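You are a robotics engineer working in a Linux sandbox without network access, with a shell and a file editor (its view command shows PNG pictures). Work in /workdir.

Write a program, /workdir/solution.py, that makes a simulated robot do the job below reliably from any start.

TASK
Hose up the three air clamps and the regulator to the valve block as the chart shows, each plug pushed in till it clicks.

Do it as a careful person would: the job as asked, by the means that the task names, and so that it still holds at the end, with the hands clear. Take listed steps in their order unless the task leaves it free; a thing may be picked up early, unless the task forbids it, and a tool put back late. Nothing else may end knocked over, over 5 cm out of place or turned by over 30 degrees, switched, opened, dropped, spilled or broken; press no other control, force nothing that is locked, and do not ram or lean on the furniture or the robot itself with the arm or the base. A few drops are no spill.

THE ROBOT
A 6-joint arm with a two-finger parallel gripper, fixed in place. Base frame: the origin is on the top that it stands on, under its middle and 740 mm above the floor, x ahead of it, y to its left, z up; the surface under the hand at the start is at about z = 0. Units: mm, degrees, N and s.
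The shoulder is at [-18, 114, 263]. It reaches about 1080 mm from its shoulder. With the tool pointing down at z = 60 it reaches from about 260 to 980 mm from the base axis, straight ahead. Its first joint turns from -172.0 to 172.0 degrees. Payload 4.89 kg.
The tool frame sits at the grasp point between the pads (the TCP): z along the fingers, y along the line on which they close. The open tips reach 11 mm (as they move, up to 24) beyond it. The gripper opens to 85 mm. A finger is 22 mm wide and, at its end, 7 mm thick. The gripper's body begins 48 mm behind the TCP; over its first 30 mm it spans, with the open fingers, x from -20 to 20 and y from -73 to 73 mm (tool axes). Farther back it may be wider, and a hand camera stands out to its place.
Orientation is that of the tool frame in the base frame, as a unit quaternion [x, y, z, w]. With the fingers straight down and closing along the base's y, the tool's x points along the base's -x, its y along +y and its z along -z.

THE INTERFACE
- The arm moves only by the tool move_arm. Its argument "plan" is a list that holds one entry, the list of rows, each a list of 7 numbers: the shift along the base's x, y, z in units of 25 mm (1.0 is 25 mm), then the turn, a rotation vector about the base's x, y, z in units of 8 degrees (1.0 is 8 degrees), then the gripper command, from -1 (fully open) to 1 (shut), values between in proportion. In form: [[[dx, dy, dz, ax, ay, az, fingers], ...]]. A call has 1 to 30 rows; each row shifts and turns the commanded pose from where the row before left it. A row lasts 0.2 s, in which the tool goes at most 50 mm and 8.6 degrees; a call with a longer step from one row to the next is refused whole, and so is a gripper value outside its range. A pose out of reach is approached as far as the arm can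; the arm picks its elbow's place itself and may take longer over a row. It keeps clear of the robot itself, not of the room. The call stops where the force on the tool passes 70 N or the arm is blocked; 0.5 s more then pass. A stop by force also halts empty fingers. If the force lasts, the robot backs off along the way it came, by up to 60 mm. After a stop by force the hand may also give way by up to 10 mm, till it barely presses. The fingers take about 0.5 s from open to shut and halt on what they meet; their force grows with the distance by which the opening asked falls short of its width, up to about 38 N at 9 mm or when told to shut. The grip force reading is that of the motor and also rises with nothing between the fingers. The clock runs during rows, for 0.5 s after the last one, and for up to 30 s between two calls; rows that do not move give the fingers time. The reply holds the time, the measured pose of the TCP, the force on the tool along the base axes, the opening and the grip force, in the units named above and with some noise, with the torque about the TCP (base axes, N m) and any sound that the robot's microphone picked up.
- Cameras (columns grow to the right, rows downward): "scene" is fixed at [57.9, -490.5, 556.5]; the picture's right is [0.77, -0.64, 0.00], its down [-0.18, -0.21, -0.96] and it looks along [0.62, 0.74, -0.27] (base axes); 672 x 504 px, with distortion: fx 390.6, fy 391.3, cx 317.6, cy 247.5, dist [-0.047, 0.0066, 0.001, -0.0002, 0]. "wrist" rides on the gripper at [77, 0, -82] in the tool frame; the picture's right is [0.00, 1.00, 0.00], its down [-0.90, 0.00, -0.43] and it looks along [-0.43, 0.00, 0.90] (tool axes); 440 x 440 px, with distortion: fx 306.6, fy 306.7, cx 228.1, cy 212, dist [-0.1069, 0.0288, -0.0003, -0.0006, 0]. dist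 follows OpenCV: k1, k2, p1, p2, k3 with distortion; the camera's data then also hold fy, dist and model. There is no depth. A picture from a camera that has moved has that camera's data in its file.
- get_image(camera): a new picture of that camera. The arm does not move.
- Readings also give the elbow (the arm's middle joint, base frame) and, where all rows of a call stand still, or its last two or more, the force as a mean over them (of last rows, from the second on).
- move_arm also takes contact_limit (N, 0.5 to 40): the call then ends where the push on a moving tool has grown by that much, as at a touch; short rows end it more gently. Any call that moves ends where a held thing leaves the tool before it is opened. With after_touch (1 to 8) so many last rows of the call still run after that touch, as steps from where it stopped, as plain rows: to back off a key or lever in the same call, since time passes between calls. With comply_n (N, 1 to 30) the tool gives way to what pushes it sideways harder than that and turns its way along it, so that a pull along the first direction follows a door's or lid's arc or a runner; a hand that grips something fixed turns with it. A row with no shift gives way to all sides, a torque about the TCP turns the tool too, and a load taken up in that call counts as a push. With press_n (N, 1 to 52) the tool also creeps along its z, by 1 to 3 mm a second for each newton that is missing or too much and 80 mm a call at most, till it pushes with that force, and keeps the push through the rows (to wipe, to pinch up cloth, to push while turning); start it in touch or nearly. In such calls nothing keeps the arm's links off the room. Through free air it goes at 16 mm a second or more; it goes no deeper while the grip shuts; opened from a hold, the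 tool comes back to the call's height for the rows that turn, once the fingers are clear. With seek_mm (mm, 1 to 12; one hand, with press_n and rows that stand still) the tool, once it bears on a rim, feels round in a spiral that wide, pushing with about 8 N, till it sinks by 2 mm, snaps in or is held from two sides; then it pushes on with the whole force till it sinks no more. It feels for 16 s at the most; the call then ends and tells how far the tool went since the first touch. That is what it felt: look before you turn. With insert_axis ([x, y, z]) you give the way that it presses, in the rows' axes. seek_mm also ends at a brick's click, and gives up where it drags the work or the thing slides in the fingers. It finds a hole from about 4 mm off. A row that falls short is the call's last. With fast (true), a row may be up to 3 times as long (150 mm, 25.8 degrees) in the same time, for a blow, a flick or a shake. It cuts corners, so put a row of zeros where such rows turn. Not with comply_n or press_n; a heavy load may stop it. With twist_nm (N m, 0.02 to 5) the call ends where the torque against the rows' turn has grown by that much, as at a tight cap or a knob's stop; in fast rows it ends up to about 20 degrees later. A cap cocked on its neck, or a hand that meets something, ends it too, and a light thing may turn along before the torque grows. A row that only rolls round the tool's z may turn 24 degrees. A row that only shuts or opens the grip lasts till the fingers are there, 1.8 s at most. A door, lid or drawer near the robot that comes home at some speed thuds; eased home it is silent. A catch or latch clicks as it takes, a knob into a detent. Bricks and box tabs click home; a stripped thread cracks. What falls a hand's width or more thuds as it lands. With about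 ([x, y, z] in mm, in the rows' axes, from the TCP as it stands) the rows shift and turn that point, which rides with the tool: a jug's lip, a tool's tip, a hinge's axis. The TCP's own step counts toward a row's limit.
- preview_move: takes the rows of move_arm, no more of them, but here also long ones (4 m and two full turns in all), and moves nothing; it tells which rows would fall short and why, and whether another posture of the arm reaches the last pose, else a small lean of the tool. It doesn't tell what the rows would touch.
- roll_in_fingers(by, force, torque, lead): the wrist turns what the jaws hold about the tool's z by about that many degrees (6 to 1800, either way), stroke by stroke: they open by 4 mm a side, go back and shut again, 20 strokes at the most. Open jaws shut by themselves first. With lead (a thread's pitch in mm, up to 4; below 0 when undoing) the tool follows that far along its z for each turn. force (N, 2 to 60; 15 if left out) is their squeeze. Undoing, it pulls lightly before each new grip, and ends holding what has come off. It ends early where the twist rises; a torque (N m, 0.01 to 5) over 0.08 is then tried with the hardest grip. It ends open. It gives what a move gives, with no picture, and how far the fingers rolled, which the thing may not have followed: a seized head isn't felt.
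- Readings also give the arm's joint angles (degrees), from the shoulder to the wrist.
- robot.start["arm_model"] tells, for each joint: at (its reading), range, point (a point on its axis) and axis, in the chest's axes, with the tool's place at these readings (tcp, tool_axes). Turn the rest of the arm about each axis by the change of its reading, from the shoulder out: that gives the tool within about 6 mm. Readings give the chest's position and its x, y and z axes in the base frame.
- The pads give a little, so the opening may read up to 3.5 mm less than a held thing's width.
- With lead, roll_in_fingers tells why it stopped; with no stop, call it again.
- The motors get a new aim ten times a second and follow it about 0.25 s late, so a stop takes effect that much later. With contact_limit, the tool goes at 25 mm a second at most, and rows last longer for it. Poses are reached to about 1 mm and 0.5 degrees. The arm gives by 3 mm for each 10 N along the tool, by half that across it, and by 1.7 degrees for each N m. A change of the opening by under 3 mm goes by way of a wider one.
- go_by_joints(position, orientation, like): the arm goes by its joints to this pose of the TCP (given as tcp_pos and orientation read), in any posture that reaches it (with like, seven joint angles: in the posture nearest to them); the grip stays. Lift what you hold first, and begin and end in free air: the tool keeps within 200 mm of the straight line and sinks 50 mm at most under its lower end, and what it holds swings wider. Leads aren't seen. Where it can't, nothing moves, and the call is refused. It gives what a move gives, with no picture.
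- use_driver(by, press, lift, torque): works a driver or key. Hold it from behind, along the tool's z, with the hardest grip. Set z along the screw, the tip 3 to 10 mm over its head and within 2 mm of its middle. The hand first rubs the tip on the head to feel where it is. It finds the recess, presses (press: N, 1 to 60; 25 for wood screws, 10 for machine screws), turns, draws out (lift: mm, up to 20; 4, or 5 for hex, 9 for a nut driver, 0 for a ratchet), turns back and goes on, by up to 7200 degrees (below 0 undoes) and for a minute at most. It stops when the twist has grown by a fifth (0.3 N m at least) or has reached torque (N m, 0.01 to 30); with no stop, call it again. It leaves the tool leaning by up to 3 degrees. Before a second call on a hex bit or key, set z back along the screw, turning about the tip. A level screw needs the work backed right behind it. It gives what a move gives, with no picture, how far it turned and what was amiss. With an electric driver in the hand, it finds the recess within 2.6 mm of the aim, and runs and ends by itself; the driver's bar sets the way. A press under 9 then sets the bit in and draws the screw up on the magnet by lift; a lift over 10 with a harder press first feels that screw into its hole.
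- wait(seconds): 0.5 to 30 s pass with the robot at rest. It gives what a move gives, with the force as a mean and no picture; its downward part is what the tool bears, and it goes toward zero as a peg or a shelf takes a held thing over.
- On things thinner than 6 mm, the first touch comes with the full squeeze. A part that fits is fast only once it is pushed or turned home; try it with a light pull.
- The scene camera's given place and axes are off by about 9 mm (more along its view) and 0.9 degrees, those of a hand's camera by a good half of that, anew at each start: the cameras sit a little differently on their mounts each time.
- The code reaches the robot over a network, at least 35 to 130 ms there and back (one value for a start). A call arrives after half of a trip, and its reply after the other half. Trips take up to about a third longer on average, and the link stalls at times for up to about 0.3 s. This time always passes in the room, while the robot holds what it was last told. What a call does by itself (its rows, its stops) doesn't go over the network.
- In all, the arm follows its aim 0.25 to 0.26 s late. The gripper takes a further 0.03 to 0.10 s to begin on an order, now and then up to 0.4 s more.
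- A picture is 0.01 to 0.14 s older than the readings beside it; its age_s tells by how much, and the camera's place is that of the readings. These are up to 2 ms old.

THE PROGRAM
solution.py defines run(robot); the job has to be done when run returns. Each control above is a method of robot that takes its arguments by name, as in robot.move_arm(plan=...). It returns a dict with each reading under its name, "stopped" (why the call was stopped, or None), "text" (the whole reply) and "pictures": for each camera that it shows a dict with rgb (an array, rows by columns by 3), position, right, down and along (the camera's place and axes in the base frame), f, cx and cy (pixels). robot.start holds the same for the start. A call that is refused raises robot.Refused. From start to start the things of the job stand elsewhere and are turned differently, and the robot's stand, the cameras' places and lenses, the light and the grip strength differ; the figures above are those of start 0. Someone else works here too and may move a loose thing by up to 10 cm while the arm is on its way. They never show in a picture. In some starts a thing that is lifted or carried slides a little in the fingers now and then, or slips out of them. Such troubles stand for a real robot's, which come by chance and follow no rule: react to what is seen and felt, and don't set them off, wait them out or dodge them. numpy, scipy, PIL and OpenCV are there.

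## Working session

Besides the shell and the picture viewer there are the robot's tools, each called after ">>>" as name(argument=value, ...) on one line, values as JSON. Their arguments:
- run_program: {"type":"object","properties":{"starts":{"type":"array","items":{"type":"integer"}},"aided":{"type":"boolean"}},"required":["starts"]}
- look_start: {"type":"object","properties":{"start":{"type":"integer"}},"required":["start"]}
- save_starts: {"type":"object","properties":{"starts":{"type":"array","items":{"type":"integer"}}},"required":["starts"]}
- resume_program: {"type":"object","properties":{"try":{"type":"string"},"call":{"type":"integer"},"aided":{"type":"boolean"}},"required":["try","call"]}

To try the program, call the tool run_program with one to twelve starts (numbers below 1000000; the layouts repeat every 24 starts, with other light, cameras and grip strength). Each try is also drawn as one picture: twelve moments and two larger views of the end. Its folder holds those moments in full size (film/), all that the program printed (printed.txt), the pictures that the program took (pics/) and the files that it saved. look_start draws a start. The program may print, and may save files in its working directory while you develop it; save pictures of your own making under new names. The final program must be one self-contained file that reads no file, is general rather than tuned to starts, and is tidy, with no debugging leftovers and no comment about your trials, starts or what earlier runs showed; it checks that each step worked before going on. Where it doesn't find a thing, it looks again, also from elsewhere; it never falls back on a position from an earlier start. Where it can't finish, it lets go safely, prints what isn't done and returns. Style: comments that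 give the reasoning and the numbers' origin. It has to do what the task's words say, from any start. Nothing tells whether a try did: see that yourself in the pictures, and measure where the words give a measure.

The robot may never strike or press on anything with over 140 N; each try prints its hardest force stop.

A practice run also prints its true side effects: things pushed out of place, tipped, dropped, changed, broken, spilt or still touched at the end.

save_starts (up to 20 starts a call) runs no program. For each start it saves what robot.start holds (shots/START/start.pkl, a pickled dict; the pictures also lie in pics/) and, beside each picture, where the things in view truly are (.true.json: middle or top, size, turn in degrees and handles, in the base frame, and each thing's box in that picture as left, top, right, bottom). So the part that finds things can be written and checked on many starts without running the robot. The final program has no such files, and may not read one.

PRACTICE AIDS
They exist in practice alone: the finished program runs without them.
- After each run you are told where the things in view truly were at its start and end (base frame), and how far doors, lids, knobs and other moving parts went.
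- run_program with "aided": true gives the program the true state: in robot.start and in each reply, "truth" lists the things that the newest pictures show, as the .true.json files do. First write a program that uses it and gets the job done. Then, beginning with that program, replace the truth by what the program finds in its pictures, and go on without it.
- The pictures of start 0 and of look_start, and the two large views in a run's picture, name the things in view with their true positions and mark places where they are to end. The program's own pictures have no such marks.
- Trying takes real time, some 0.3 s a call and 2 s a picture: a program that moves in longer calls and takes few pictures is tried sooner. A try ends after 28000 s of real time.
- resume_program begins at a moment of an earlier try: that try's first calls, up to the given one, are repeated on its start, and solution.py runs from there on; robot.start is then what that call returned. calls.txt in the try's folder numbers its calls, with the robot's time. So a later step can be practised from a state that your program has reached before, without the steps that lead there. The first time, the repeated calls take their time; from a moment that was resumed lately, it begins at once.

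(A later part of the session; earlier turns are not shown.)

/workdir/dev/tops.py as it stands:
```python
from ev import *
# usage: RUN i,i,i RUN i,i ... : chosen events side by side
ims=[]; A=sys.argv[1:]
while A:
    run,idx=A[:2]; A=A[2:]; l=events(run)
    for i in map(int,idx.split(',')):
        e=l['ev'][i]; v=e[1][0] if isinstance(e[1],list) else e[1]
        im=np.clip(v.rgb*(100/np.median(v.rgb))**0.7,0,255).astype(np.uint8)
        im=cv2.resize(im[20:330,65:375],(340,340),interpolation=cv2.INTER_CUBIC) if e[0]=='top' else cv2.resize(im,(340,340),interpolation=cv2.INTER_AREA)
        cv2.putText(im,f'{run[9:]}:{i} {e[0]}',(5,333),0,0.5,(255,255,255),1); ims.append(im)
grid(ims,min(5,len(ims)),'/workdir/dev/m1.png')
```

View /workdir/dev/m1.png

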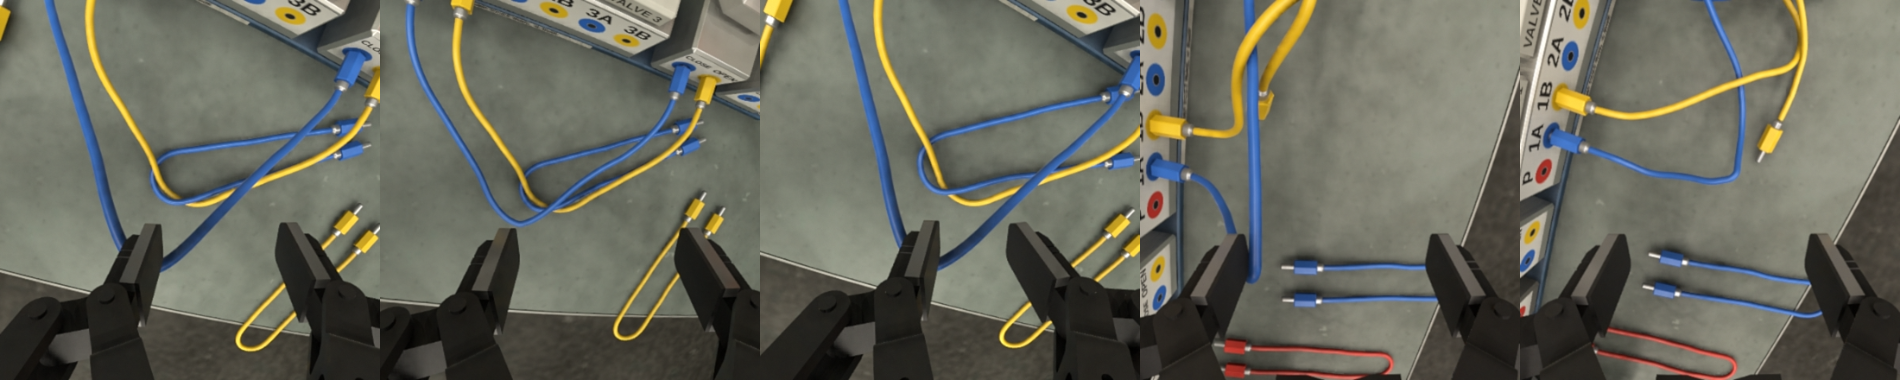

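```bash
cd /workdir/dev; python3 brief.py 027_start180 027_start185 | cut -c1-270 | head -150
```

```text
== 027_start180

#0 s320 hose [b(293,-78,-37), b(328,-101,-34)] 2; 
#1 s16 hose [y(-50,-82,-6), y(-9,-83,-6)] 2; #2 1A b(95,-59,-31); 
#5 s146 mate (b(147,-56,-33), 22, 6) 96; #6 ORANGE OPEN y(208,-119,52); #9 ORANGE CLOSE b(148,-57,-33); #12 1B y(210,-96,49); 
#15 s235 hose [b(296,-71,-46), b(318,-91,-52)] 1 pick b(316,-91,-52) [body a-6 l45 o26 e[-3. -2.] x[-3. -6.] c6.5] h1.5 f2 w15.2 move lay [358. -91.] -34 0.5; 
#17 s152 hose [b(338,-43,-59), b(366,-90,-64)] 2 options None [tube a-94 l35.0 o26 e[ 5. -1.] x[0. 0.] c13.0] afresh [bend a-217 l0 y89 r0.0 o26 e[ 2. -3.] x[0. 0.] c7.9] 340 pick b(338,-43,-59) [bend a-217 l0 y89 r0.0 o26 e[ 2. -3.] x[0. 0.] c7.9] h4.6 f4 w7.2 move sto
#19 s380 hose [b(340,-48,-61), b(355,-71,-53)] 1 options None [tube a-136 l35.0 o26 e[-3. -2.] x[0. 0.] c14.4] afresh [bend a-214 l25 y94 r0.0 o26 e[ 2. -3.] x[0. 0.] c10.2] 340 pick b(340,-48,-61) [bend a-214 l25 y94 r0.0 o26 e[ 2. -3.] x[0. 0.] c10.2] h2.0 f4 w8.8 mov
#21 s320 hose [b(342,-50,-64), b(359,-71,-57)] 1 options None [tube a-136 l35 y4 r0.0 o26 e[-3. -2.] x[0. 0.] c14.2] afresh [bend a-211 l0 y95 r0.0 o26 e[-3. -2.] x[0. 0.] c7.8] 340 pick b(342,-50,-64) [bend a-211 l0 y95 r0.0 o26 e[-3. -2.] x[0. 0.] c7.8] h1.9 f4 w9.0 m
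#23 s160 hose [b(332,-45,-62), b(352,-74,-56)] 2 options None [tube a-95 l35 y2 r0.0 o26 e[-2. 3.] x[0. 0.] c13.3] afresh [bend a-214 l0 y93 r0.0 o26 e[ 2. -3.] x[0. 0.] c8.3] 340 pick b(332,-45,-62) [bend a-214 l0 y93 r0.0 o26 e[ 2. -3.] x[0. 0.] c8.3] h5.5 f3 w8.9 mov
#25 s480 hose [b(310,-22,-56|0.72), b(353,-80,-59)] 2 options [body a-11 l45 y20 r-6 o39 slant e[ -7. -24.] x[-23. -24.] c11.8] [tube a-56 l35.0 o26 c11.8] afresh [bend a-212 l0 y90 r0.0 o26 c9.6] 340 pick b(310,-22,-56|0.72) [bend a-212 l0 y90 r0.0 o26 c9.6] h6.8 f3 w5
#27 s320 LOST 10 hose [b(350,-109,-16), b(442,-138,-26)] 1 afresh [bend a-211 l0 y-92 r0.0 o26 c4.4] 340 pick b(350,-109,-16) [bend a-211 l0 y-92 r0.0 o26 c4.4] h0.4 f1 w4.8 move laid [ 340. -326. 20.]; #28 3A b(293,-116,8); 
#31 s290 mate (b(162,-29,-14), 65, 25) (b(434,-142,-65), 27, 12) 95 pick b(430,-142,-67) [body a-8 l35 y-20 r0 o39 e[-4. -0.] c4.8] h-0.3 f1 w17.0 WHITE CLOSE r0 False| False home True; 
#35 s146 mate (b(162,-28,-14), 22, 13) 89 options [body a4 l-15 y-20 r-6 o39 e[ 4. -2.] x[ 4. -6.] c16.4] [tube a-49 l35.0 o26 z8 e[ 3. 12.] x[0. 0.] c14.6] pick b(162,-28,-14) [tube a-49 l35.0 o26 z8 e[ 3. 12.] x[0. 0.] c14.6] h6.8 f1 w5.3 move lay [ 34. -52.] 1 12.2 s
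#37 s86 mate (b(60,-30,25,z19|0.83), 19, 11) 88 options [body a4 l-15 y0 r-12 o30 e[23. -5.] x[23. -9.] c16.6] [tube a-66 l10 y-8 r0.0 o26 z17 e[11. 3.] x[0. 0.] c16.2] pick b(60,-30,25,z19|0.83) [tube a-66 l10 y-8 r0.0 o26 z17 e[11. 3.] x[0. 0.] c16.2] h15.1 f2 w0.0 MI
#40 s206 mate (b(70,-26,25|0.78), 32, 12) 100 pick b(71,-29,28,z14) [body a-12 l45 o30 z7 e[18. -9.] x[34. -9.] c6.6] h27.2 f5 w0.2 MISS move stopped [ 83. -46. 31.] [ 2. -1. -2.]; 
#43 s146 mate (b(72,-26,24|0.82), 20, 11) 89 pick b(75,-28,26) [body a-6 l45 o30 slant e[ 16. -15.] x[ 24. -27.] c4.4] h0.9 f7 w14.7 ORANGE CLOSE r0 False| False home False; 
#47 s86 mate (b(287,-65,-43), 21, 13) 89 pick b(284,-67,-44) [body a-6 l45 o30 e[-3. -3.] c1.2] h0.7 f1 w17.2 ORANGE CLOSE r0 False| False home False; 
#51 s206 mate (b(263,-49,-38), 35, 15) 100 pick b(262,-50,-37) [body a-6 l45 o30 c0.0] h0.5 f1 w17.2 ORANGE CLOSE r0 False| False home False; 
#55 s146 mate (b(245,-40,-25,z19), 22, 13) 90 pick b(246,-38,-28) [body a-6 l45 o30 c0.0] h0.9 f3 w17.4 ORANGE CLOSE r0 False| False home False; 
#59 s86 mate 69; 
#60 s206 mate (b(266,-50,-38|0.82), 34, 14) 100 pick b(264,-52,-36,z14) [body a-12 l45 o30 z7 c6.6] h6.4 f1 w17.7 move lay [ 242. -170.] -73 13.5; #62 3B y(395,-119,-11); #65 WHITE OPEN y(406,-133,-59); #68 2B y(-8,-83,-8); 
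#71 s34 mate (y(-37,-70,38), 10, 10) 80 pick y(-35,-72,37) [body a-6 l45 o30 c0.0] h0.9 f0 w17.3 GREEN OPEN r0 False home True; 
#74 s-86 hose [b(-112,-102,-4), b(-151,-107,26)]X0 1 pick b(-112,-102,-4) [body a-6 l45 o30 c4.0] h0.1 f1 w17.5 move lay [-192. -142.] 18 1.7; 
#76 s-167 hose [b(-196,-142,25), b(-149,-113,22)] 1 pick b(-148,-113,22) [body a-6 l45 o30 c0.0] h0.4 f1 w17.1 2A r0 False| False home True; #80 GREEN CLOSE b(-81,-141,57); #83 P r(-220,-105,-22); #86 REGULATOR OUT r(-160,-90,52); 
#89 s360 reseat 5 2.0 True ['snap', 'snap'] 15; 
#90 s360; 
#91 s150 reseat 4 4.0 True ['snap', 'snap'] 15; 
#92 s150; 
#93 s-80; 
#94 s146 mate (b(238,-178,-68,z19), 11, 11) 80 wedge 5.6 f1 wedge 0.3 f4 pick b(237,-178,-65,z21) [body! a-12 l45 o23 z13 c10.2] h1.4 f0 w15.0 move lay [ 238. -194.] -79 4.4; 
#96 s86 mate (b(249,-193,-70), 11, 11) 80 pick b(242,-192,-71,z21) [body a-11 l45 y10 r0 o35 z13 c5.3] h12.6 f1 w15.3 move lay [ 241. -193.] -78 4.3; 
#98 s206 mate (b(244,-193,-71), 11, 11) 80 pick b(242,-192,-70,z21) [body a-11 l45 y10 r0 o35 z13 c5.3] h13.9 f0 w15.0 move lay [ 244. -193.] -79 4.4; 
#100 s146 mate (b(240,-200,-75), 12, 12) 80 pick b(238,-200,-75,z14) [body a-6 l45 o30 z7 c4.0] h3.7 f1 w15.2 move lay [ 240. -192.] -78 5.1; 
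#102 s86 mate (b(242,-198,-75), 13, 13) 80 pick b(238,-197,-74,z14) [body a-6 l45 o30 z7 c4.0] h4.7 f1 w14.8 move lay [ 242. -198.] -80 3.8; 
#104 s206 mate (b(240,-203,-75), 12, 12) 80 pick b(240,-202,-76,z14) [body a-6 l45 o29 z7 c4.3] h5.1 f1 w15.2 move lay [ 240. -195.] -79 4.1; 
#106 s146 mate (b(240,-202,-75), 12, 12) 80 pick b(238,-202,-75,z14) [body a-6 l45 o30 z7 c4.0] h6.4 f1 w15.3 move lay [ 240. -194.] -79 4.5; 
#108 s86 mate (b(239,-202,-75), 13, 13) 80 pick b(236,-201,-75,z14) [body a-6 l45 o30 z7 c4.0] h7.3 f0 w15.1 move lay [ 239. -194.] -78 4.9; 
#110 s206 mate (b(237,-201,-74), 12, 12) 80 pick b(237,-200,-74,z14) [body a-6 l45 o30 z7 c4.0] h7.8 f0 w15.3 move lay [ 245. -193.] -79 5.0; 
#112 s360; 
#113 s150; 
#114 s-80; 
#115 s146 mate (b(239,-205,-81), 12, 12) 80 pick b(238,-204,-76,z14) [body a-6 l45 o30 z7 c4.0] h7.2 f1 w15.2 move lay [ 239. -197.] -79 4.4; #117 ORANGE CLOSE b(237,-208,-80); 
#120 s360; 
#121 s150; 
#122 s-80 All 7 hoses are connected as the chart shows, and every plug has clicked. RESULT 14 2545.8 ['pop'] ; 
== 027_start185

#0 s320 hose [b(362,-113,8), b(311,-132,28)]X0 2 pick b(362,-114,1) [body a-6 l45 o30 c4.0] h0.8 f0 w17.4 move lay [ 242. -193.] 29 1.8; 
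#2 s315 hose [b(234,-189,45), b(304,-139,31)] 2 pick b(304,-138,33) [body a-6 l45 o30 c4.0] h0.8 f0 w16.9 move lay [ 360. -107.] 5 0.7; 
#4 s405 hose [b(237,-186,46), b(356,-109,8)] 2; 
#5 s16 hose [y(-2,-96,-6), y(45,-101,-7)] 2; #6 1A b(110,-60,0); 
#9 s146 mate (b(156,-54,-33), 39, 6) 113; #10 1B y(177,-146,46); #13 ORANGE OPEN y(244,-30,-20); #16 ORANGE CLOSE b(156,-54,-31); 
#19 s359 hose [b(186,-122,14), b(290,-115,-6|0.79)] 1 pick b(291,-116,-5) [body a-6 l45 o30 e[ 4. -4.] x[24. -4.] c5.3] h1.6 f1 w17.9 move lay [362. -83.] -14 0.8; #21 3A b(180,-124,32); 
#24 s290 mate (b(348,-46,-37), 11, 11) 80 pick b(348,-47,-37) [body a-6 l45 o30 slant e[-14. -19.] c2.2] h3.1 f9 w17.5 move lay [ 380. -166.] -71 3.1; #26 WHITE CLOSE b(400,-148,-72); 
#29 s421 hose [y(474,-144,-118|0.83), y(478,-122,-99|0.79)]X0 1 options None None no grasp y(474,-144,-118|0.83) y(471,-145,-115) options [body! a8 l45 o23 c12.5] None afresh [bend a-208 l0 y19 r0.0 o32 z7 e[ 15. -31.] x[0. 0.] c15.6] 420 pick y(474,-144,-118|0.83) [ben
#33 s292 hose [y(432,-199,-148), y(477,-126,-106)]X1 2 pick y(476,-127,-103) [body a-5 l45 y10 r0 o35 e[-4. 0.] c5.9] h0.8 f1 w17.0 move lay [ 373. -198.] -92 5.1; 
#35 s418 hose [y(411,-195,-125), y(394,-210,-117)] 1 options [body a4 l10 y30 r0 o42 c14.6] None afresh [bend a-217 l25 y93 r0.0 o26 z4 e[-7. 4.] x[0. 0.] c6.6] 420 pick y(411,-195,-125) [bend a-217 l25 y93 r0.0 o26 z4 e[-7. 4.] x[0. 0.] c6.6] h6.1 f1 w0.0 MISS move; 
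#38 s292 hose [y(430,-219,-129), y(418,-232,-120)] 2 options None None no grasp y(430,-219,-129) y(428,-217,-128) options None None no grasp y(418,-232,-120) y(430,-218,-130); 
#41 s158 hose [y(431,-220,-132), y(419,-233,-121)] 2 afresh [bend a-215 l0 y94 r0.0 o26 z7 e[ 1. 14.] x[0. 0.] c14.4] 420 pick y(431,-220,-132) [bend a-215 l0 y94 r0.0 o26 z7 e[ 1. 14.] x[0. 0.] c14.4] h11.8 f3 w5.2 move stopped [213. -85. 315.] [ 2. 1. -4.] laid [222. 
#42 s480 hose [y(379,-236,-142), y(362,-246,-130)] 1 options None None no grasp y(379,-236,-142) y(378,-234,-139) options None None no grasp y(362,-246,-130) y(379,-235,-141); 
#45 s277 hose [y(379,-236,-140), y(362,-246,-132)] 2 afresh [bend a-215 l0 y92 r0.0 o26 z7 e[-8. 9.] x[0. 0.] c5.8] 420 pick y(379,-236,-140) [bend a-215 l0 y92 r0.0 o26 z7 e[-8. 9.] x[0. 0.] c5.8] h6.9 f1 w0.2 MISS move; 
#47 s223 hose [y(395,-262,-143), y(380,-272,-133)] 2 options None None no grasp y(395,-262,-143) y(394,-260,-142) options None None no grasp y(380,-272,-133) y(394,-260,-142); #50 same; 
#53 s303 hose [y(394,-262,-143), y(380,-272,-133)] 2 afresh [bend a-213 l0 y96 r0.0 o26 z7 e[-11. 12.] x[0. 0.] c10.1] 420 pick y(394,-262,-143) [bend a-213 l0 y96 r0.0 o26 z7 e[-11. 12.] x[0. 0.] c10.1] h8.3 f1 w0.1 MISS move; 
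#55 s-51 hose [y(-2,-96,-7), y(45,-101,-8)] 1 afresh [bend a-214 l0 y-89 r0.0 o26 c4.3] 420 pick y(-2,-96,-7) [bend a-214 l0 y-89 r0.0 o26 c4.3] h1.4 f1 w5.5 move laid [ 415. -316. 21.]; 
#56 s480 hose [y(334,-116,20), y(492,-105,-16)] 2 pick y(334,-118,17) [body a8 l45 y-10 r0 o35 e[ 1. -4.] c7.3] h1.3 f1 w16.3 move lay [ 390. -108.] 5 0.7 stopped [ 387. -136. 41.] [-1. 4. -0.]; 
#58 s419 hose [y(388,-113,4), y(490,-113,-10)] 3 afresh [bend a-213 l25 y-95 r0.0 o26 c6.3] 420 pick y(388,-113,4) [bend a-213 l25 y-95 r0.0 o26 c6.3] h0.3 f1 w5.3 move laid [ 422. -318. 20.]; 
#59 s361 hose [y(326,-221,43|0.81), y(449,-148,18)] 2 pick y(324,-222,28|0.80) [body a-8 l35 y10 r0 o35 c1.5] h0.9 f1 w17.4 3B r0 False| False home True; #63 WHITE OPEN y(396,-141,-61); 
#66 s7 hose [y(248,-204,142)] 1; 
#67 s-44 hose [y(241,-202,141,z19)] 1; 
#68 s76 hose [y(247,-204,143)] 1; 
#69 s16 hose [y(248,-204,142)] 1; 
#70 s-144 hose None 0; 
#71 s176 hose [y(246,-204,147), y(384,-168,-118,z19)]X0 1 afresh None 10 pick y(245,-204,149,z14) [body a1 l45 o30 z7 c4.7] h5.1 f1 w15.4 move lay [ 6. -84.] 60 42.3; 
#73 s278 hose [y(382,-172,-104), y(90,-125,61)] 1 afresh [bend a-266 l0 y9 r0.0 o32 e[-5. -8.] x[0. 0.] c14.4] 10 pick y(382,-172,-104) [bend a-266 l0 y9 r0.0 o32 e[-5. -8.] x[0. 0.] c14.4] h13.9 f2 w32.0 MISS move; 
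#75 s170 hose [y(388,-176,-110), y(94,-126,62)] 1 afresh [bend a-261 l0 y105 r0.0 o26 e[-1. -8.] x[0. 0.] c20.7] 10 pick y(380,-174,-108,z14) [body a1 l45 y10 r0 o35 z7 c5.4] h5.9 f1 w16.5 move lay [ 148. -200.] 88 35.4 stopped [ 323. -206. 29.] [ 0. -1. -0.]; 
#77 s296 hose [y(91,-125,58), y(343,-221,-130)]X0 1 afresh [bend a-238 l0 y16 r0.0 o32 c9.0] 10 pick y(91,-125,58) [bend a-238 l0 y16 r0.0 o32 c9.0] h5.7 f2 w5.6 move stopped [ 331. -206. 98.] [-1. 4. -2.] laid [ 328. -198. 99.]; 
#78 s16 hose [y(100,-129,62)] 2; 
#79 s-134 hose [y(104,-129,62)] 1 pick y(98,-130,59) [body a-11 l45 y-20 r0 o39 e[ 3. -3.] x[ 3. -15.] c8.6] h1.1 f1 w17.0 move stopped [ 120. -156. 44.] [-1. 3. -1.]; 
#81 s480 hose [y(362,-204,-108)] 1; 
#82 s244 hose [y(112,-190,86), y(362,-204,-108)]X0 1 afresh None 10 pick y(114,-190,86) [body a-6 l45 o28 c4.5] h0.6 f1 w16.7 move lay [-24. -70.] 53 39.2; 
#84 s175 hose [y(357,-192,-99), y(59,-118,53)] 1 afresh [bend a-280 l0 y-0 r0.0 o32 e[-8. 1.] x[0. 0.] c6.9] 10 pick y(357,-192,-99) [bend a-280 l0 y-0 r0.0 o32 e[-8. 1.] x[0. 0.] c6.9] h10.4 f1 w5.3 move stopped [ 71. -131. 99.] [-1. 3. -3.] laid [ 66. -124. 99.]; 
#85 s76 hose [y(362,-195,-104), y(82,-135,57)] 2 afresh [bend a-262 l0 y7 r0.0 o32 e[-7. 9.] x[0. 0.] c7.0] 10 pick y(362,-195,-104) [bend a-262 l0 y7 r0.0 o32 e[-7. 9.] x[0. 0.] c7.0] h9.4 f2 w0.2 MISS move; 
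#87 s228 hose [y(366,-202,-106), y(94,-153,64|0.75)] 2 afresh [bend a-247 l0 y12 r0.0 o32 e[ 4. -0.] x[0. 0.] c10.5] 10 pick y(366,-202,-106) [bend a-247 l0 y12 r0.0 o32 e[ 4. -0.] x[0. 0.] c10.5] h1.1 f0 w5.9 move stopped [ 111. -167. 83.] [ 3. 2. -3.] laid [ 120. -168
#88 s-144 hose [y(100,-167,72)] 1 pick y(95,-167,73) [body a-6 l45 o30 e[-1. -4.] c5.2] h0.5 f1 w16.9 move lay [ -36. -111.] 42 1.5 stopped [ -19. -120. 24.] [ 4. 1. -0.]; 
#90 s351 hose [y(359,-192,-104), y(66,-137,56|0.78)] 1 afresh [bend a-269 l0 y10 r0.0 o32 c9.1] 10 pick y(359,-192,-104) [bend a-269 l0 y10 r0.0 o32 c9.1] h0.1 f0 w7.9 move stopped [ 81. -153. 86.] [-2. 3. -3.] laid [ 74. -150. 87.] STOP stopped in row 4: the force on t
#91 s-86 hose [b(-116,-152,9), b(-54,-144,8,z31|0.84)] 2 afresh [bend a-215 l0 y87 r0.0 o26 e[4. 0.] x[0. 0.] c6.4] -90 pick b(-116,-152,9) [bend a-215 l0 y87 r0.0 o26 e[4. 0.] x[0. 0.] c6.4] h1.7 f1 w5.6 move laid [ -87. -319. 21.]; #92 2A b(-17,-118,-16); #95 GREEN CL
#104 s360 reseat 10 1.5 True ['snap', 'snap'] 13; 
#105 s360; 
#106 s150 reseat 4 3.0 True ['snap', 'snap'] 13; 
#107 s150; 
#108 s-80; 
#109 s16 hose [y(108,-196,90)] 1; 
#110 s-44 hose [y(109,-196,92)] 1; 
#111 s282 hose [y(369,-187,-103), y(104,-196,90)] 1; 
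#112 s16 hose [y(108,-196,90)] 1; 
#113 s65 hose [y(108,-196,90), y(370,-187,-105|0.70)]X0 1 afresh [bend a-111 l25 y-176 r0.0 o26 z7 e[-36. -58.] x[0. 0.] c17.1] -220 pick y(107,-196,90) [body a-6 l45 o30 c4.0] h0.0 f1 w17.0 move lay [ 76. -148.] 67 53.4; 
#115 s403 hose [y(369,-187,-103), y(97,-166,75|0.80)] 1 afresh None -220 pick y(368,-188,-100) [body a-6 l45 o30 c4.0] h0.4 f1 w17.4 move lay [ 129. -195.] 90 30.4 stopped [ 306. -216. 21.] [ 1. 0. -0.]; 
#117 s224 hose [y(100,-169,74), y(349,-218,-118)]X1 1 afresh None -220 pick y(347,-218,-117) [body a-5 l45 y10 r-6 o35 c6.7] h1.1 f0 w16.1 move lay [ 109. -186.] 80 19.2 stopped [ 283. -240. 23.] [ 2. -0. -0.]; 
#119 s169 hose [y(107,-174,81), y(365,-199,-109)]X1 2 afresh None -220 pick y(362,-199,-108) [body a-5 l45 y10 r0 o35 c4.7] h-0.1 f1 w17.3 move lay [ 125. -199.] 85 21.0 stopped [ 302. -224. 20.] [ 1. 0. -0.]; 
#121 s298 hose [y(111,-177,82), y(347,-219,-121)]X1 1 afresh None -220 pick y(346,-219,-121) [body a-5 l45 y20 r0 o39 c6.8] h-0.4 f1 w15.2 move lay [ 107. -187.] 82 15.9 stopped [ 281. -237. 20.] [ 1. 0. -1.]; 
#123 s231 hose [y(117,-181,86), y(364,-201,-108)]X1 1 afresh None -220 pick y(362,-201,-108) [body a-5 l45 y10 r0 o35 c4.7] h0.2 f1 w17.1 move lay [ 124. -193.] 85 18.9 stopped [ 299. -223. 20.] [ 1. -0. 0.]; 
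#125 s-112 hose [y(123,-186,89)] 1 pick y(120,-186,88) [body a-6 l45 o30 e[ 4. -0.] c5.2] h1.1 f1 w17.1 move lay [ -45. -194.] 54 3.0 stopped [ 15. -193. 19.] [3. 2. 0.]; 
#127 s474 hose [y(362,-203,-111)] 1; 
#128 s242 hose [y(362,-203,-111), y(92,-176,76)] 1 afresh None -220 pick y(361,-203,-110) [body a-5 l45 y10 r0 o35 c4.7] h0.8 f1 w15.3 move lay [ 122. -195.] 85 30.0 stopped [ 297. -227. 21.] [1. 0. 0.]; 
#130 s168 hose [y(361,-206,-112), y(102,-177,80)] 2 afresh None -220 pick y(358,-206,-109) [body a-5 l45 y10 r0 o35 c4.7] h1.0 f1 w17.2 move lay [ 121. -198.] 83 29.8 stopped [ 297. -230. 19.] [ 2. -0. 1.]; 
#132 s296 hose [y(108,-180,82), y(351,-218,-118)]X1 1 afresh None -220 pick y(350,-218,-118) [body a-5 l45 y20 r0 o39 c6.8] h0.6 f1 w16.7 move lay [ 111. -186.] 82 17.0 stopped [ 282. -237. 21.] [1. 0. 0.]; 
#134 s231 hose [y(119,-185,86), y(362,-204,-112)]X1 1 afresh None -220 pick y(360,-204,-109) [body a-5 l45 y10 r0 o35 c0.7] h1.0 f1 w17.3 2B r0 False| False| False lay [ 122. -196.] 85 16.9; 
#140 s79 hose [y(110,-170,77), y(146,-188,94,z19)]X1 1 pick y(146,-188,91) [body a-11 l45 y10 r0 o35 e[ 1. -4.] c6.5] h0.8 f2 w17.3 move lay [ -46. -188.] 67 3.7 stopped [ 32. -187. 20.] [ 4. 1. -0.]; 
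#142 s375 hose [y(124,-169,75), y(178,-210,106)]X1 1 pick y(179,-210,106) [body a-6 l45 o28 c0.8] h0.3 f3 w15.3 2B r0 False home True; 
#145 s34 mate (y(127,-175,75), 38, 38) 80 wedge -0.5 f7 wedge -0.5 f8 pick y(125,-175,74) [body! a-6 l45 o23 e[-2. -8.] x[ -2. -16.] c6.4] h-0.5 f0 w17.1 carry stopped row 12: the force on the tool changed by as much [-25. -76. 67.] lay [ -57. -199.] 80 6.4 stopped [ -3
#148 s94 mate (y(20,-161,63|0.84), 110, 110) 80; 
#149 s-26 mate (y(22,-160,64,z19), 104, 84) (y(236,-92,-133|0.69), 97, 77) 100; 
#150 s34 mate (y(231,-92,-131|0.69), 94, 74) 100 no grasp y(231,-92,-131|0.69) None; 
#152 s94 mate (y(20,-161,63|0.83), 107, 107) 80; #153 same; 
#155 s34 mate 80; 
#156 s94 mate (y(20,-160,62|0.84), 113, 113) 80; 
#157 s-26 mate (y(22,-160,64,z19), 102, 82) (y(236,-92,-133|0.69), 87, 67) 100 options None [tube a-32 l10 y56 r0.0 o26 z22 c18.0] pick y(236,-92,-133|0.69) [tube a-32 l10 y56 r0.0 o26 z22 c18.0] h18.9 f1 w4.6 move lay [ 28. -196.] 72 22.5 stopped [ 97. -182. 41.] [ 2. 
#159 s360; 
#160 s150; 
#161 s-80; 
#162 s34 mate (y(220,-107,-20,z31|0.77), 98, 78) 100; 
#163 s94 mate 80; 
#164 s-26 mate (y(21,-157,62,z19), 104, 104) 80; 
#165 s34 mate (y(20,-157,61,z19), 112, 112) 80; 
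#166 s94 mate 80; 
#167 s-26 mate (y(21,-157,62,z19), 83, 83) 80; 
#168 s34 mate (y(230,-93,-132|0.69), 88, 68) 100 options None [tube a-31 l10 y59 r0.0 o26 z22 c18.0] pick y(230,-93,-132|0.69) [tube a-31 l10 y59 r0.0 o26 z22 c18.0] h22.3 f1 w4.9 move lay [ 22. -197.] 73 22.0 stopped [ 96. -182. 43.] [ 2. 3. -1.]; 
#170 s94 mate (y(17,-157,62|0.83), 113, 113) 80; 
#171 s-26 mate (y(19,-157,64,z19), 98, 78) 100; 
#172 s360; 
#173 s150; 
#174 s-80 Not done: GREEN OPEN to 2B RESULT 13 3412.2 ['thud'] ; 
```

```bash
cd /workdir/dev; python3 tops.py 027_start190 0,2,21,24,27,30,33,36,38,42,44,46,47,49,73; python3 brief.py 027_start190:19-46 | cut -c1-400
```

```text
== 027_start190

#21 s395 hose [b(325,-118,20), b(384,-90,11)] 1 pick b(325,-118,19) [body a-6 l45 o30 c0.0] h0.0 f2 w17.1 3A r0 OK; 
#24 s290 mate (b(371,-52,-40), 11, 11) 80 pick b(370,-52,-39) [body a-5 l45 y10 r0 o35 c0.7] h0.2 f3 w17.8 WHITE CLOSE r0 OK; 
#27 s421 hose [y(403,-119,-75), y(415,-156,-74)] 1 pick y(400,-119,-76) [body a-6 l45 o30 c0.0] h0.9 f1 w15.2 3B r0 OK; 
#30 s326 mate (y(328,-52,-46|0.70), 38, 18) 100 options [body a-5 l45 y20 r0 o39 e[ 7. -4.] x[ 7. -8.] c14.2] None pick y(325,-53,-49) [body a-5 l45 y20 r0 o39 e[ 7. -4.] x[ 7. -8.] c14.2] h-0.2 f7 w0.0 MISS stopped [317. -83. 45.] [ 1. 3. -0.]; 
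#33 s266 mate (y(305,-28,-20), 40, 35) 84 options [body a-12 l45 o30 slant e[-36. -9.] x[-48. -21.] c17.9] [tube a-146 l10 y-8 r0.0 o26 z10 e[-7. 13.] x[0. 0.] c24.7] pick y(303,-31,-34) [body a-12 l45 o30 slant e[-36. -9.] x[-48. -21.] c17.9] h19.3 f5 w0.0 MISS move; 
#36 s386 mate (y(314,-32,-35), 19, 19) 80 options [body a-11 l45 y20 r0 o39 slant e[ 12. -26.] c22.4] None pick y(312,-33,-40) [body a-11 l45 y20 r0 o39 slant e[ 12. -26.] c22.4] h3.2 f10 w15.8 move lay [354. -64.] -39 3.2 stopped [345. -95. 25.] [-1. 3. 0.]; 
#38 s326 mate (y(330,-36,-33), 38, 18) 100 options [body a-5 l45 y30 r0 o42 slant e[ 1. -24.] c20.5] [tube a-58 l10 y3 r0.0 o24 z9 e[14. -8.] x[0. 0.] c36.7] pick y(326,-36,-38) [body a-5 l45 y30 r0 o42 slant e[ 1. -24.] c20.5] h1.2 f6 w16.1 WHITE OPEN r0 False| False home False; 
#42 s266 mate (y(417,-28,-56,z31|0.78), 21, 16) 84 options None None no grasp y(417,-28,-56,z31|0.78) y(410,-33,-55,z43); 
#44 s386 mate (y(412,-34,-53,z50|0.81), 17, 17) 80 pick y(411,-34,-55,z51) [body a8 l45 o28 z44 x[ 0. -16.] c6.1] h42.2 f1 w15.2 move lay [ 396. -122.] -58 1.8; 
#46 s326 mate 80; 
```

View /workdir/dev/m1.png

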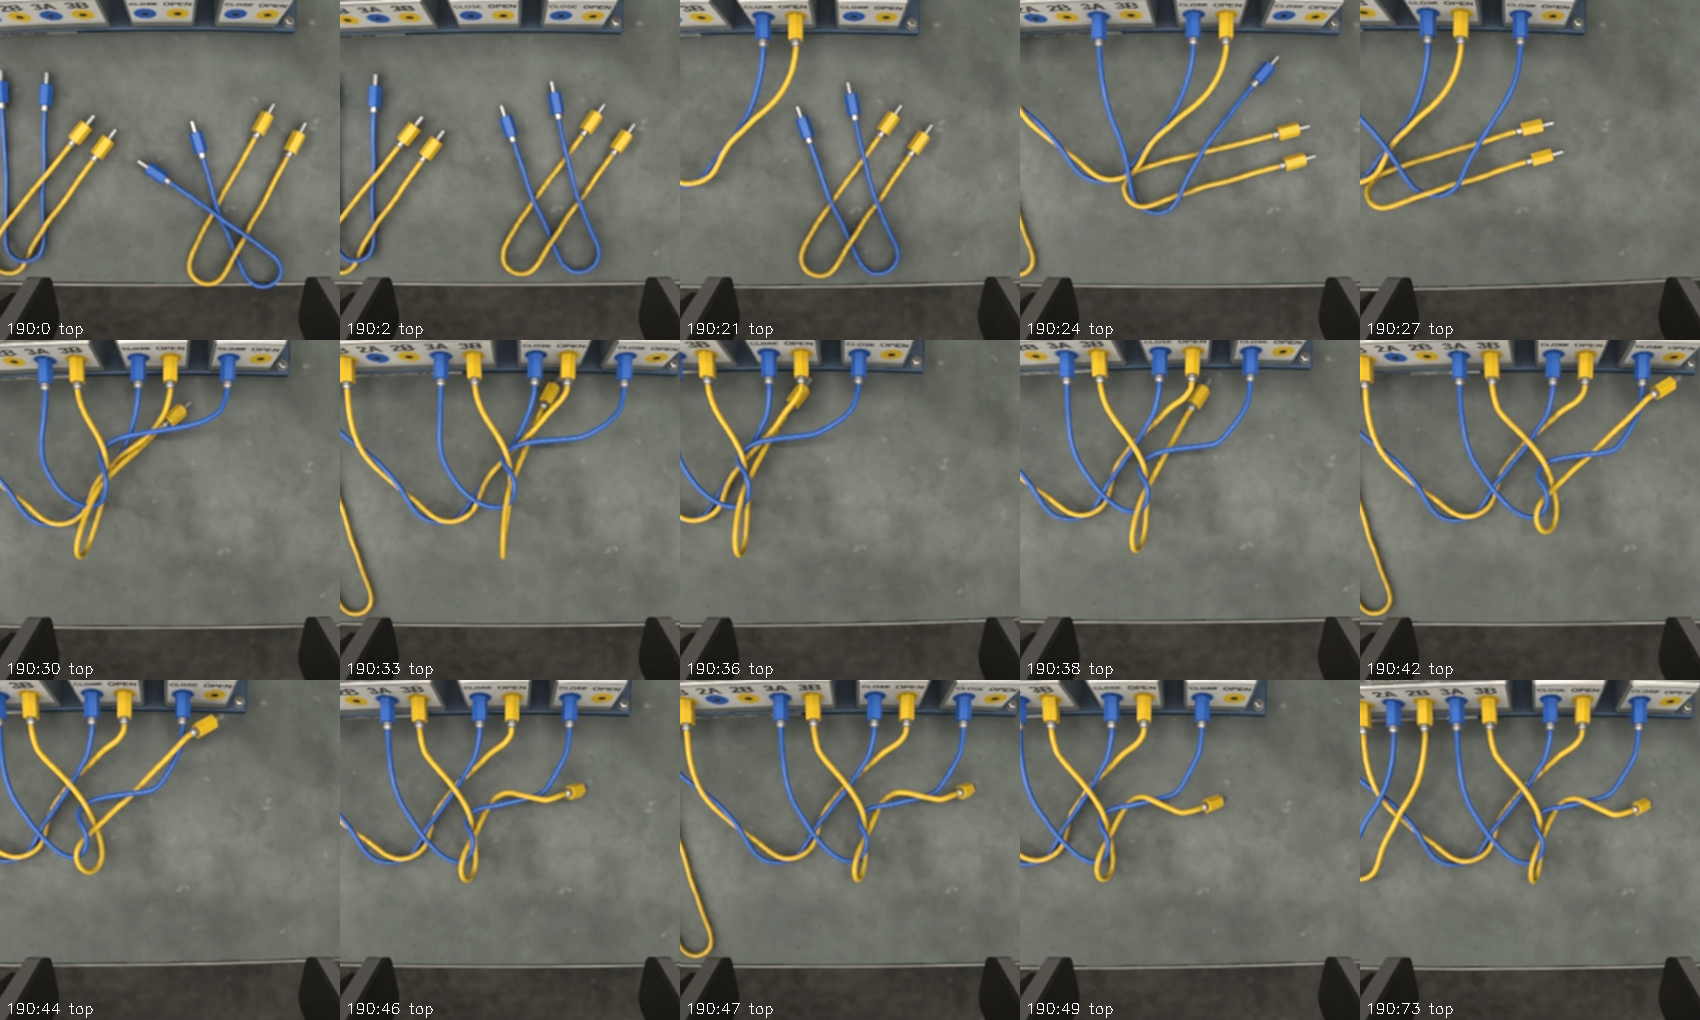

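```bash
cd /workdir/runs; grep -h "home False" 02[4-7]*/out.txt | cut -c1-200; echo; grep -h "home True" 027*/out.txt | cut -c1-200; echo; grep -h "| .*True$" 027*/out.txt | grep -v home | awk 'NR%8==0' | cut -c1-160; cat /workdir/dev/p_setup.py
```

```text
  WHITE CLOSE r0 seen [0.5 6. ] -3 s0.88 f0.4 | [ 0.6  3.4 -0.9] False | [3.6 9.8 1.4] False home False
  2A r0 seen [-3.  0.] 0 s0.96 f0.3 | [-1.7  8.6  1.5] False home False
  P r0 seen [-0.5  8. ] -2 s0.68 f1.7 | [-0.   2.   1.7] False | [-0.2 27.3  2.8] False home False
  ORANGE CLOSE r0 seen [-0.5  2. ] -10 s0.88 f0.5 | [-0.4  3.9  0.1] False | [-2.7  9.3  5.6] False home False
  ORANGE CLOSE r0 seen [0. 1.] -2 s0.97 f0.5 | [0.1 5.8 3.8] False | [-3.3  9.8  8.1] False home False
  ORANGE CLOSE r0 seen [-0.5  2. ] 0 s0.94 f0.6 | [0.1 6.6 3. ] False | [-0.6 14.9 11.9] False home False
  ORANGE CLOSE r0 seen [1. 0.] 0 s0.96 f0.3 | [0.  6.  1.9] False | [-2.1 20.2 -2.7] False home False
  WHITE OPEN r0 seen [2.5 9.8] -10 s0.94 f5.4 | [-0.3 -0.5  1. ] False | [-1.5 30.4 18.2] False home False

  GREEN CLOSE r0 seen [1.5 1. ] 1 s0.78 f0.5 | [ 0.7 13.9  0.8] False home True
  REGULATOR OUT r0 seen [-0.5  2. ] 1 s0.76 f0.6 | [-0.8  4.   1.4] False | [-0.  15.3  4.4] False home True
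  ORANGE CLOSE r0 seen [-1.5  2. ] 0 s0.97 f0.5 | [-0.3 13.8  0.7] False home True
  1B r0 seen [-1.  3.] 0 s0.62 f2.8 | [ 0.9 15.8  0.7] False home True
  3A r0 seen [-0.5 -4. ] 0 s0.98 f0.7 | [ 1.  -0.   1.9] False | [ 1.4 10.4  2.9] False home True
  WHITE CLOSE r0 seen [0.5 1. ] 0 s0.97 f0.7 | [0.3 2.4 1.4] False | [-0.5 12.7  6.4] False home True
  GREEN OPEN r0 seen [-0.5 -2. ] 0 s0.96 f0.2 | [ 0.2 11.4  0.5] False home True
  2A r0 seen [-2.5 -2. ] 0 s0.92 f0.3 | [-2.7  3.6  1.5] False | [ 0.  18.5  1.4] False home True
  3B r0 seen [-1.5 -5. ] 0 s0.97 f2.2 | [-1.6 -1.5  0.2] False | [1.3 9.8 3.2] False home True
  2B r0 seen [-2.5  2. ] 1 s0.96 f1.2 | [-0.  13.3  0.1] False home True
  1B r0 seen [0.5 2. ] 0 s0.97 f0.4 | [-0.3 16.  -0.2] False home True
  1A r0 seen [-1.  0.] 0 s0.97 f0.2 | [ 0.1 12.3  0.8] False home True
  GREEN OPEN r0 seen [-0.5  2.2] 1 s0.95 f0.9 | [-0.2  4.8  1.5] False | [ 0.1 20.1  3.4] False home True

  WHITE OPEN r-20 seen [-0.5 -1. ] 0 s0.94 f0.6 | [-0.9 14.3  0.8] True
  ORANGE CLOSE r0 seen [-1.  0.] 0 s0.97 f0.4 | [-1.  17.3  0.5] True
  GREEN CLOSE r0 seen [-1.   0.8] 3 s0.96 f0.7 | [-0.3 16.6  0.2] True
  WHITE CLOSE r-10 seen [0.5 3. ] 0 s0.96 f0.2 | [0.8 3.4 0.6] False | [-0.6 21.8  2.5] True
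  REGULATOR OUT r0 seen [-2.  3.] 0 s0.90 f0.5 | [ 0.1 18.1  0.3] True
  GREEN OPEN r0 seen [-2.5  1.2] 2 s0.93 f0.3 | [ 0.5 19.1  0.7] True
  ORANGE CLOSE r0 seen [-2.5  0.5] -4 s0.97 f0.6 | [-0.  16.6  0.3] True
  GREEN CLOSE r0 seen [-1.   2.5] 4 s0.92 f1.3 | [ 0.5 19.8  0.5] True
  3B r0 seen [0.2 2.2] 2 s0.96 f0.9 | [ 0.2 17.9  0.1] True
  1A r0 seen [-0.5  0. ] 0 s0.95 f0.2 | [ 0.3 19.5  0.3] True
  GREEN CLOSE r0 seen [1.5 2. ] 0 s0.94 f0.3 | [ 0.8 20.8  0.7] True
  3A r0 seen [-0.5 -1. ] 0 s0.92 f0.2 | [ 0.3 17.7  0.9] True
  P r0 seen [-3.  3.] -2 s0.86 f0.5 | [-1.6  5.7  1.9] False | [ 0.6 22.5  1. ] True
  WHITE OPEN r0 seen [-2.2  0.2] -2 s0.96 f0.7 | [-0.5 17.6 -0.3] True
  1B r0 seen [ 0. -1.] 0 s0.99 f0.4 | [-0.3 16.8  0.6] True
  GREEN CLOSE r0 seen [ 1.5 -2. ] 0 s0.96 f0.5 | [ 0.1 15.7  0.3] True
  3B r0 seen [1. 2.] 2 s0.95 f2.3 | [-0.3 18.7 -0.3] True
  ORANGE CLOSE r0 seen [1.2 0.2] -2 s0.95 f0.5 | [ 0.1 19.8  0.5] True
  GREEN CLOSE r0 seen [-2.   1.5] 3 s0.94 f0.7 | [-0.  19.3  0.2] True
from p_rail import *  #DEV


def locate_rail(arm):
    """The rail's rough frame, from above the hoses; failing that, from all round the robot."""
    views = [View(picture) for picture in arm.robot.start["pictures"].values()]
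    for sweep in (None, None, 45, 0, -45, 70):
        area = rough_hose_area(views)
        if sweep is None and area:
            # The hoses' middle comes out too far along the bench, since far pixels cover more of it.
            middle, along = area
            pose = camera_pose(middle - 130 * heading(along) + 480 * UP, along + 90)
        else:
            pose = camera_pose(560 * heading(sweep or 0) + 480 * UP, (sweep or 0) + 130)
        for _ in range(8):
            if arm.reaches(pose):
                arm.swing(pose)
                views.append(arm.look())
                rail = match_rail(views[-1])
                if rail:
                    return rail
                break
            pose = pose[0] * [0.95, 0.95, 1], pose[1]
    raise GiveUp("the ports were not found")


def within_reach(arm, rail, pose, pivot):
    """The pose, leant sideways about the pivot just as far as the arm needs to get there, or None."""
    for roll in (0, -10, -20, -30, -40, 10, 20, 30):
        leant = turned(pose, pivot, roll * rail.n)
        if arm.reaches(leant):
            return leant
    return None


def calibrate(arm, rail):
    """Fit the rail and the camera's seat from near views at different headings and leans."""
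    views = []
    for back in (0, 25):
        for u, n, z, yaw, lean in [(-130, -110, 85, 0, 50), (-20, -120, 85, -35, 55), (90, -170, 150, 0, 30),
                                   (130, -120, 85, 35, 50), (250, -120, 110, -30, 40), (340, -110, 90, -20, 50)]:
            place = rail.at(u, n - back, z + back)
            pose = within_reach(arm, rail, (place, hand(rail.yaw + yaw, lean)), place)
            if pose and arm.go(pose, rest=1):
                views.append(arm.look())
        fit = fit_rail_and_mount(views, rail)
        if fit:
            rail, arm.mount, error = fit
            arm.cal = views; print('cal', rail.values.round(2), arm.mount.round(2), round(error, 2))  #DEV
            return rail
    raise GiveUp("the ports could not be measured")


def look_down(arm, rail, u):
    """Three views of the ports and the bench's whole depth round `u`, the steepest first.

    They lie 140 mm apart, which shifts a hanging hose by more than its width against the bench.
    Looking 8 degrees backwards puts nearly everything above the open fingers in the picture.
    """
    def pose(eye_u, n, height):
        eye, roll = rail.at(eye_u, n, height), np.degrees(np.arctan2(0.8 * (eye_u - u), height))
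        return turned(camera_pose(eye, rail.yaw, CAMERA_LEAN - 8), eye, roll * rail.n)

    steepest = next((eye_u for eye_u in np.linspace(u, PORT_U.mean(), 12) if arm.reaches(pose(eye_u, -165, 440))), u)
    others = [pose(steepest + aside, n, height) for aside, n, height in
              [(-140, -180, 440), (140, -180, 440), (90, -130, 340), (-280, -165, 440), (280, -165, 440)]]
    views = []
    for each in [other for other in others if arm.reaches(other)][:2] + [pose(steepest, -165, 440)]:
        arm.go(each, opening=85, rest=2)
        views.insert(0, arm.look())
    return views
```

```bash
cd /workdir/dev; python3 tops.py 027_start190 39,40,41 027_start180 43,45,46,47,49,50,51,53,54,55,60,94
```

```text
(no output)
```

View /workdir/dev/m1.png

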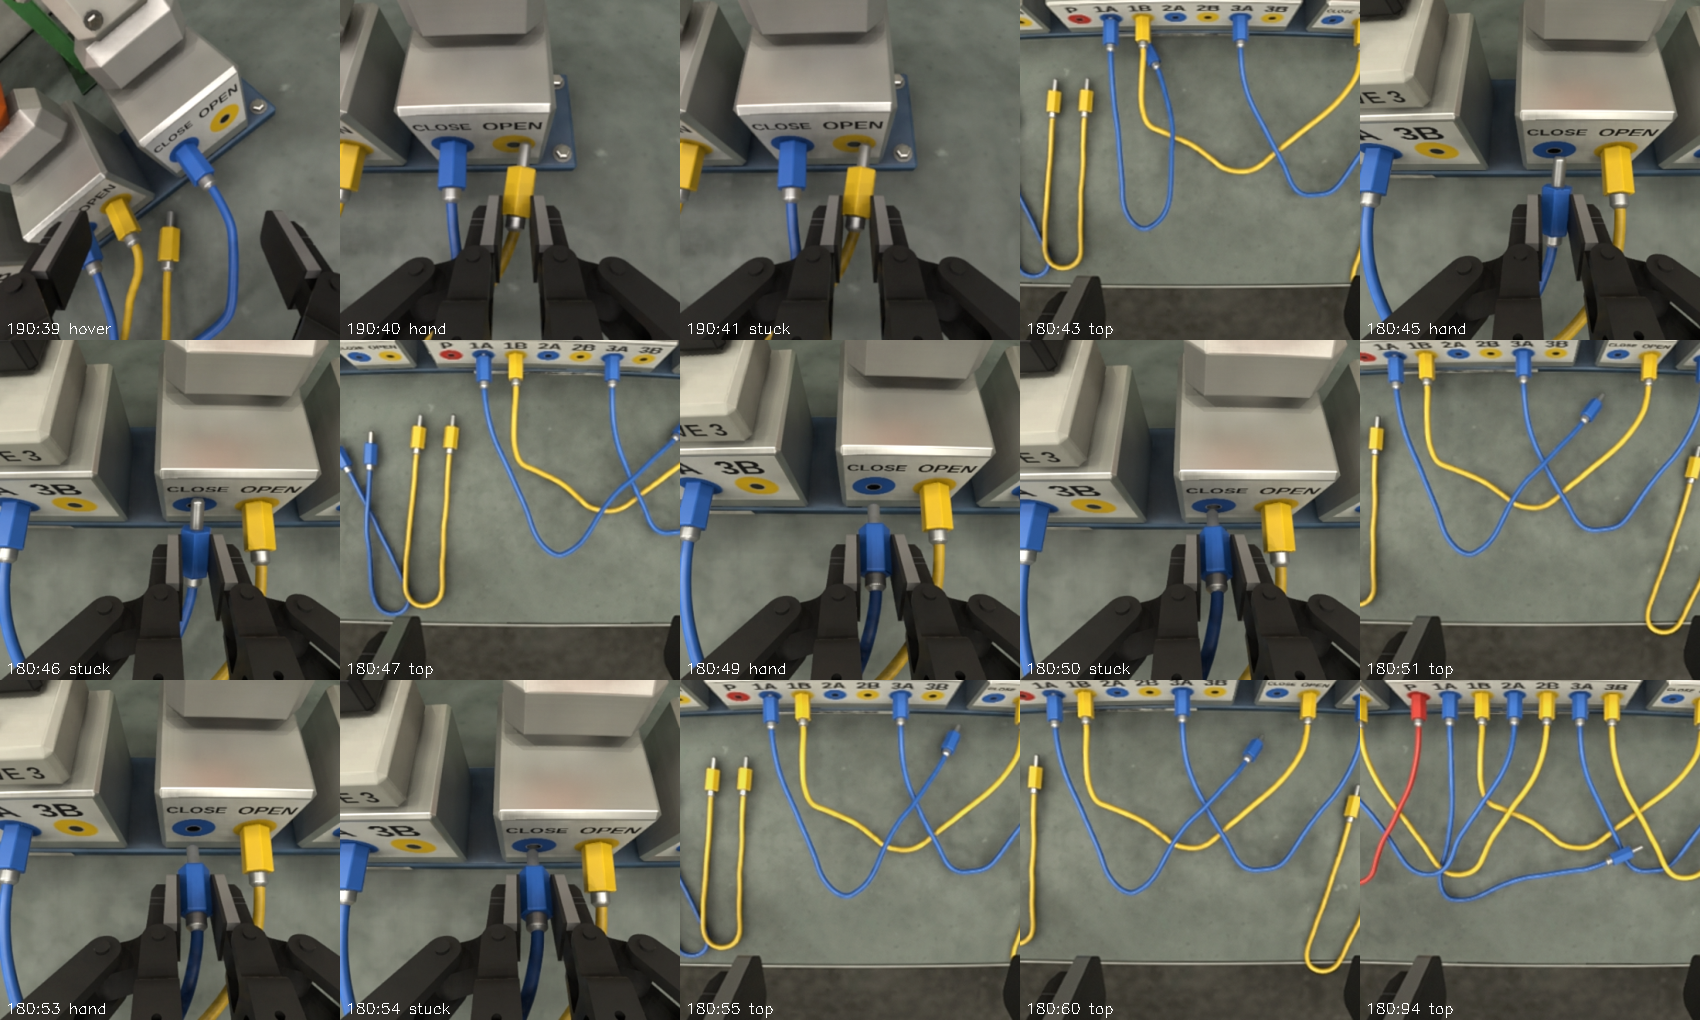

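```bash
cd /workdir/dev; ls; cat ev.py; python3 - <<'E'
import re,glob,numpy as np
rows=[]
for f in glob.glob('/workdir/runs/02*/out.txt')+glob.glob('/workdir/runs/01[5-9]*/out.txt'):
    for l in open(f):
        m=re.search(r' seen \[\s*(\S+)\s+(\S+)\s*\] (-?\d+) s(\S+) f(\S+) (.*)',l)
        if m:
            r=m.group(6); k=0 if r.count('|')==1 and 'False' not in r else 1 if r.strip().endswith('True') else 2
            rows.append([float(x) for x in m.groups()[:5]]+[k])
a=np.array(rows); print(len(a),np.bincount(a[:,5].astype(int)))
for name,col,edges in [('along',a[:,1],[-20,-6,-4,-2,0,2,4,5,6,7,20]),('angle',abs(a[:,2]),[0,1,3,5,7,9,12,90]),('score',a[:,3],[0,.4,.6,.7,.8,.9,1.1]),('f',a[:,4],[0,1,2,3,5,50])]:
    print(name)
    for lo,hi in zip(edges,edges[1:]):
        s=(col>=lo)&(col<hi); print('  ',lo,hi,np.bincount(a[s,5].astype(int),minlength=3))
E
```

```text
__pycache__
ba0.py
bak
brief.py
build.py
col.py
current.txt
data.py
ev.py
head.txt
kin.py
lib0.py
m1.png
m2.png
mont.py
p_arm.py
p_base.py
p_grasp.py
p_job.py
p_kin.py
p_rail.py
p_see.py
p_setup.py
p_survey.py
resume.py
resume.txt
t1.py
t_af.py
t_all.py
t_chart.py
t_depth.py
t_det.py
t_gap.py
t_hid.py
t_lay.py
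t_lev.py
t_pin.py
t_r3.py
t_reach.py
t_reach2.py
t_seat.py
t_see.py
t_smoke.py
t_sv.py
t_trace.py
t_tw.py
t_why.py
tops.py
tri.py
wrapper.py
x_af.py
x_go.py
x_lift.py
x_seek.py
z.png
from data import *
from p_job import *
import os
def events(run):
    d=glob.glob(f'/workdir/runs/{run}*/log.pkl')[0]; l=pickle.load(open(d,'rb'))
    if os.path.isdir(d[:-7]+'ev'):
        class Lazy:
            def __len__(s): return len(os.listdir(d[:-7]+'ev'))
            def __getitem__(s,i):
                if i>=len(s): raise IndexError
                return pickle.load(open(d[:-7]+f'ev/{i}.pkl','rb'))
        l['ev']=Lazy()
    return l
if __name__=='__main__':
    ims=[]; A=sys.argv[1:]
    while A:
        run,kinds,lo,hi=A[:4]; A=A[4:]
        l=events(run); kinds=kinds.split(','); n=len(l['ev']); lo=int(lo); hi=int(hi)
        if lo<0: lo+=n; hi+=n
        for i,e in enumerate(l['ev']):
            if lo<=i<hi and (e[0] in kinds or kinds==['all']):
                v=e[1][0] if isinstance(e[1],list) else e[1]
                im=v.rgb.copy(); im=np.clip(im*(100/np.median(im))**0.7,0,255).astype(np.uint8)
                if e[0]=='top': im=cv2.resize(im[20:330,65:375],(380,380),interpolation=cv2.INTER_CUBIC)
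                else: im=cv2.resize(im,(380,380),interpolation=cv2.INTER_AREA)
                cv2.putText(im,f'{run[-2:]}:{i} {e[0]}',(5,372),0,0.55,(255,255,255),1); ims.append(im)
        print(run,' '.join(f"{i}{e[0][:2]}" for i,e in enumerate(l['ev']) if lo<=i<hi))
    grid(ims[:20],min(5,len(ims)) if len(ims)>8 or len(ims)==5 else min(4,len(ims)),'/workdir/dev/m1.png')
805 [622 171  12]
along
   -20 -6 [0 0 0]
   -6 -4 [1 5 0]
   -4 -2 [25  5  1]
   -2 0 [210  39   0]
   0 2 [195  54   4]
   2 4 [171  48   2]
   4 5 [ 9 11  0]
   5 6 [5 4 0]
   6 7 [2 1 1]
   7 20 [4 4 4]
angle
   0 1 [338  90   4]
   1 3 [225  58   2]
   3 5 [55 20  4]
   5 7 [4 2 0]
   7 9 [0 1 0]
   9 12 [0 0 2]
   12 90 [0 0 0]
score
   0 0.4 [0 0 0]
   0.4 0.6 [0 1 0]
   0.6 0.7 [1 1 1]
   0.7 0.8 [14  4  0]
   0.8 0.9 [51 14  2]
   0.9 1.1 [556 151   9]
f
   0 1 [605 157   8]
   1 2 [14 11  1]
   2 3 [3 2 1]
   3 5 [0 1 0]
   5 50 [0 0 2]
```

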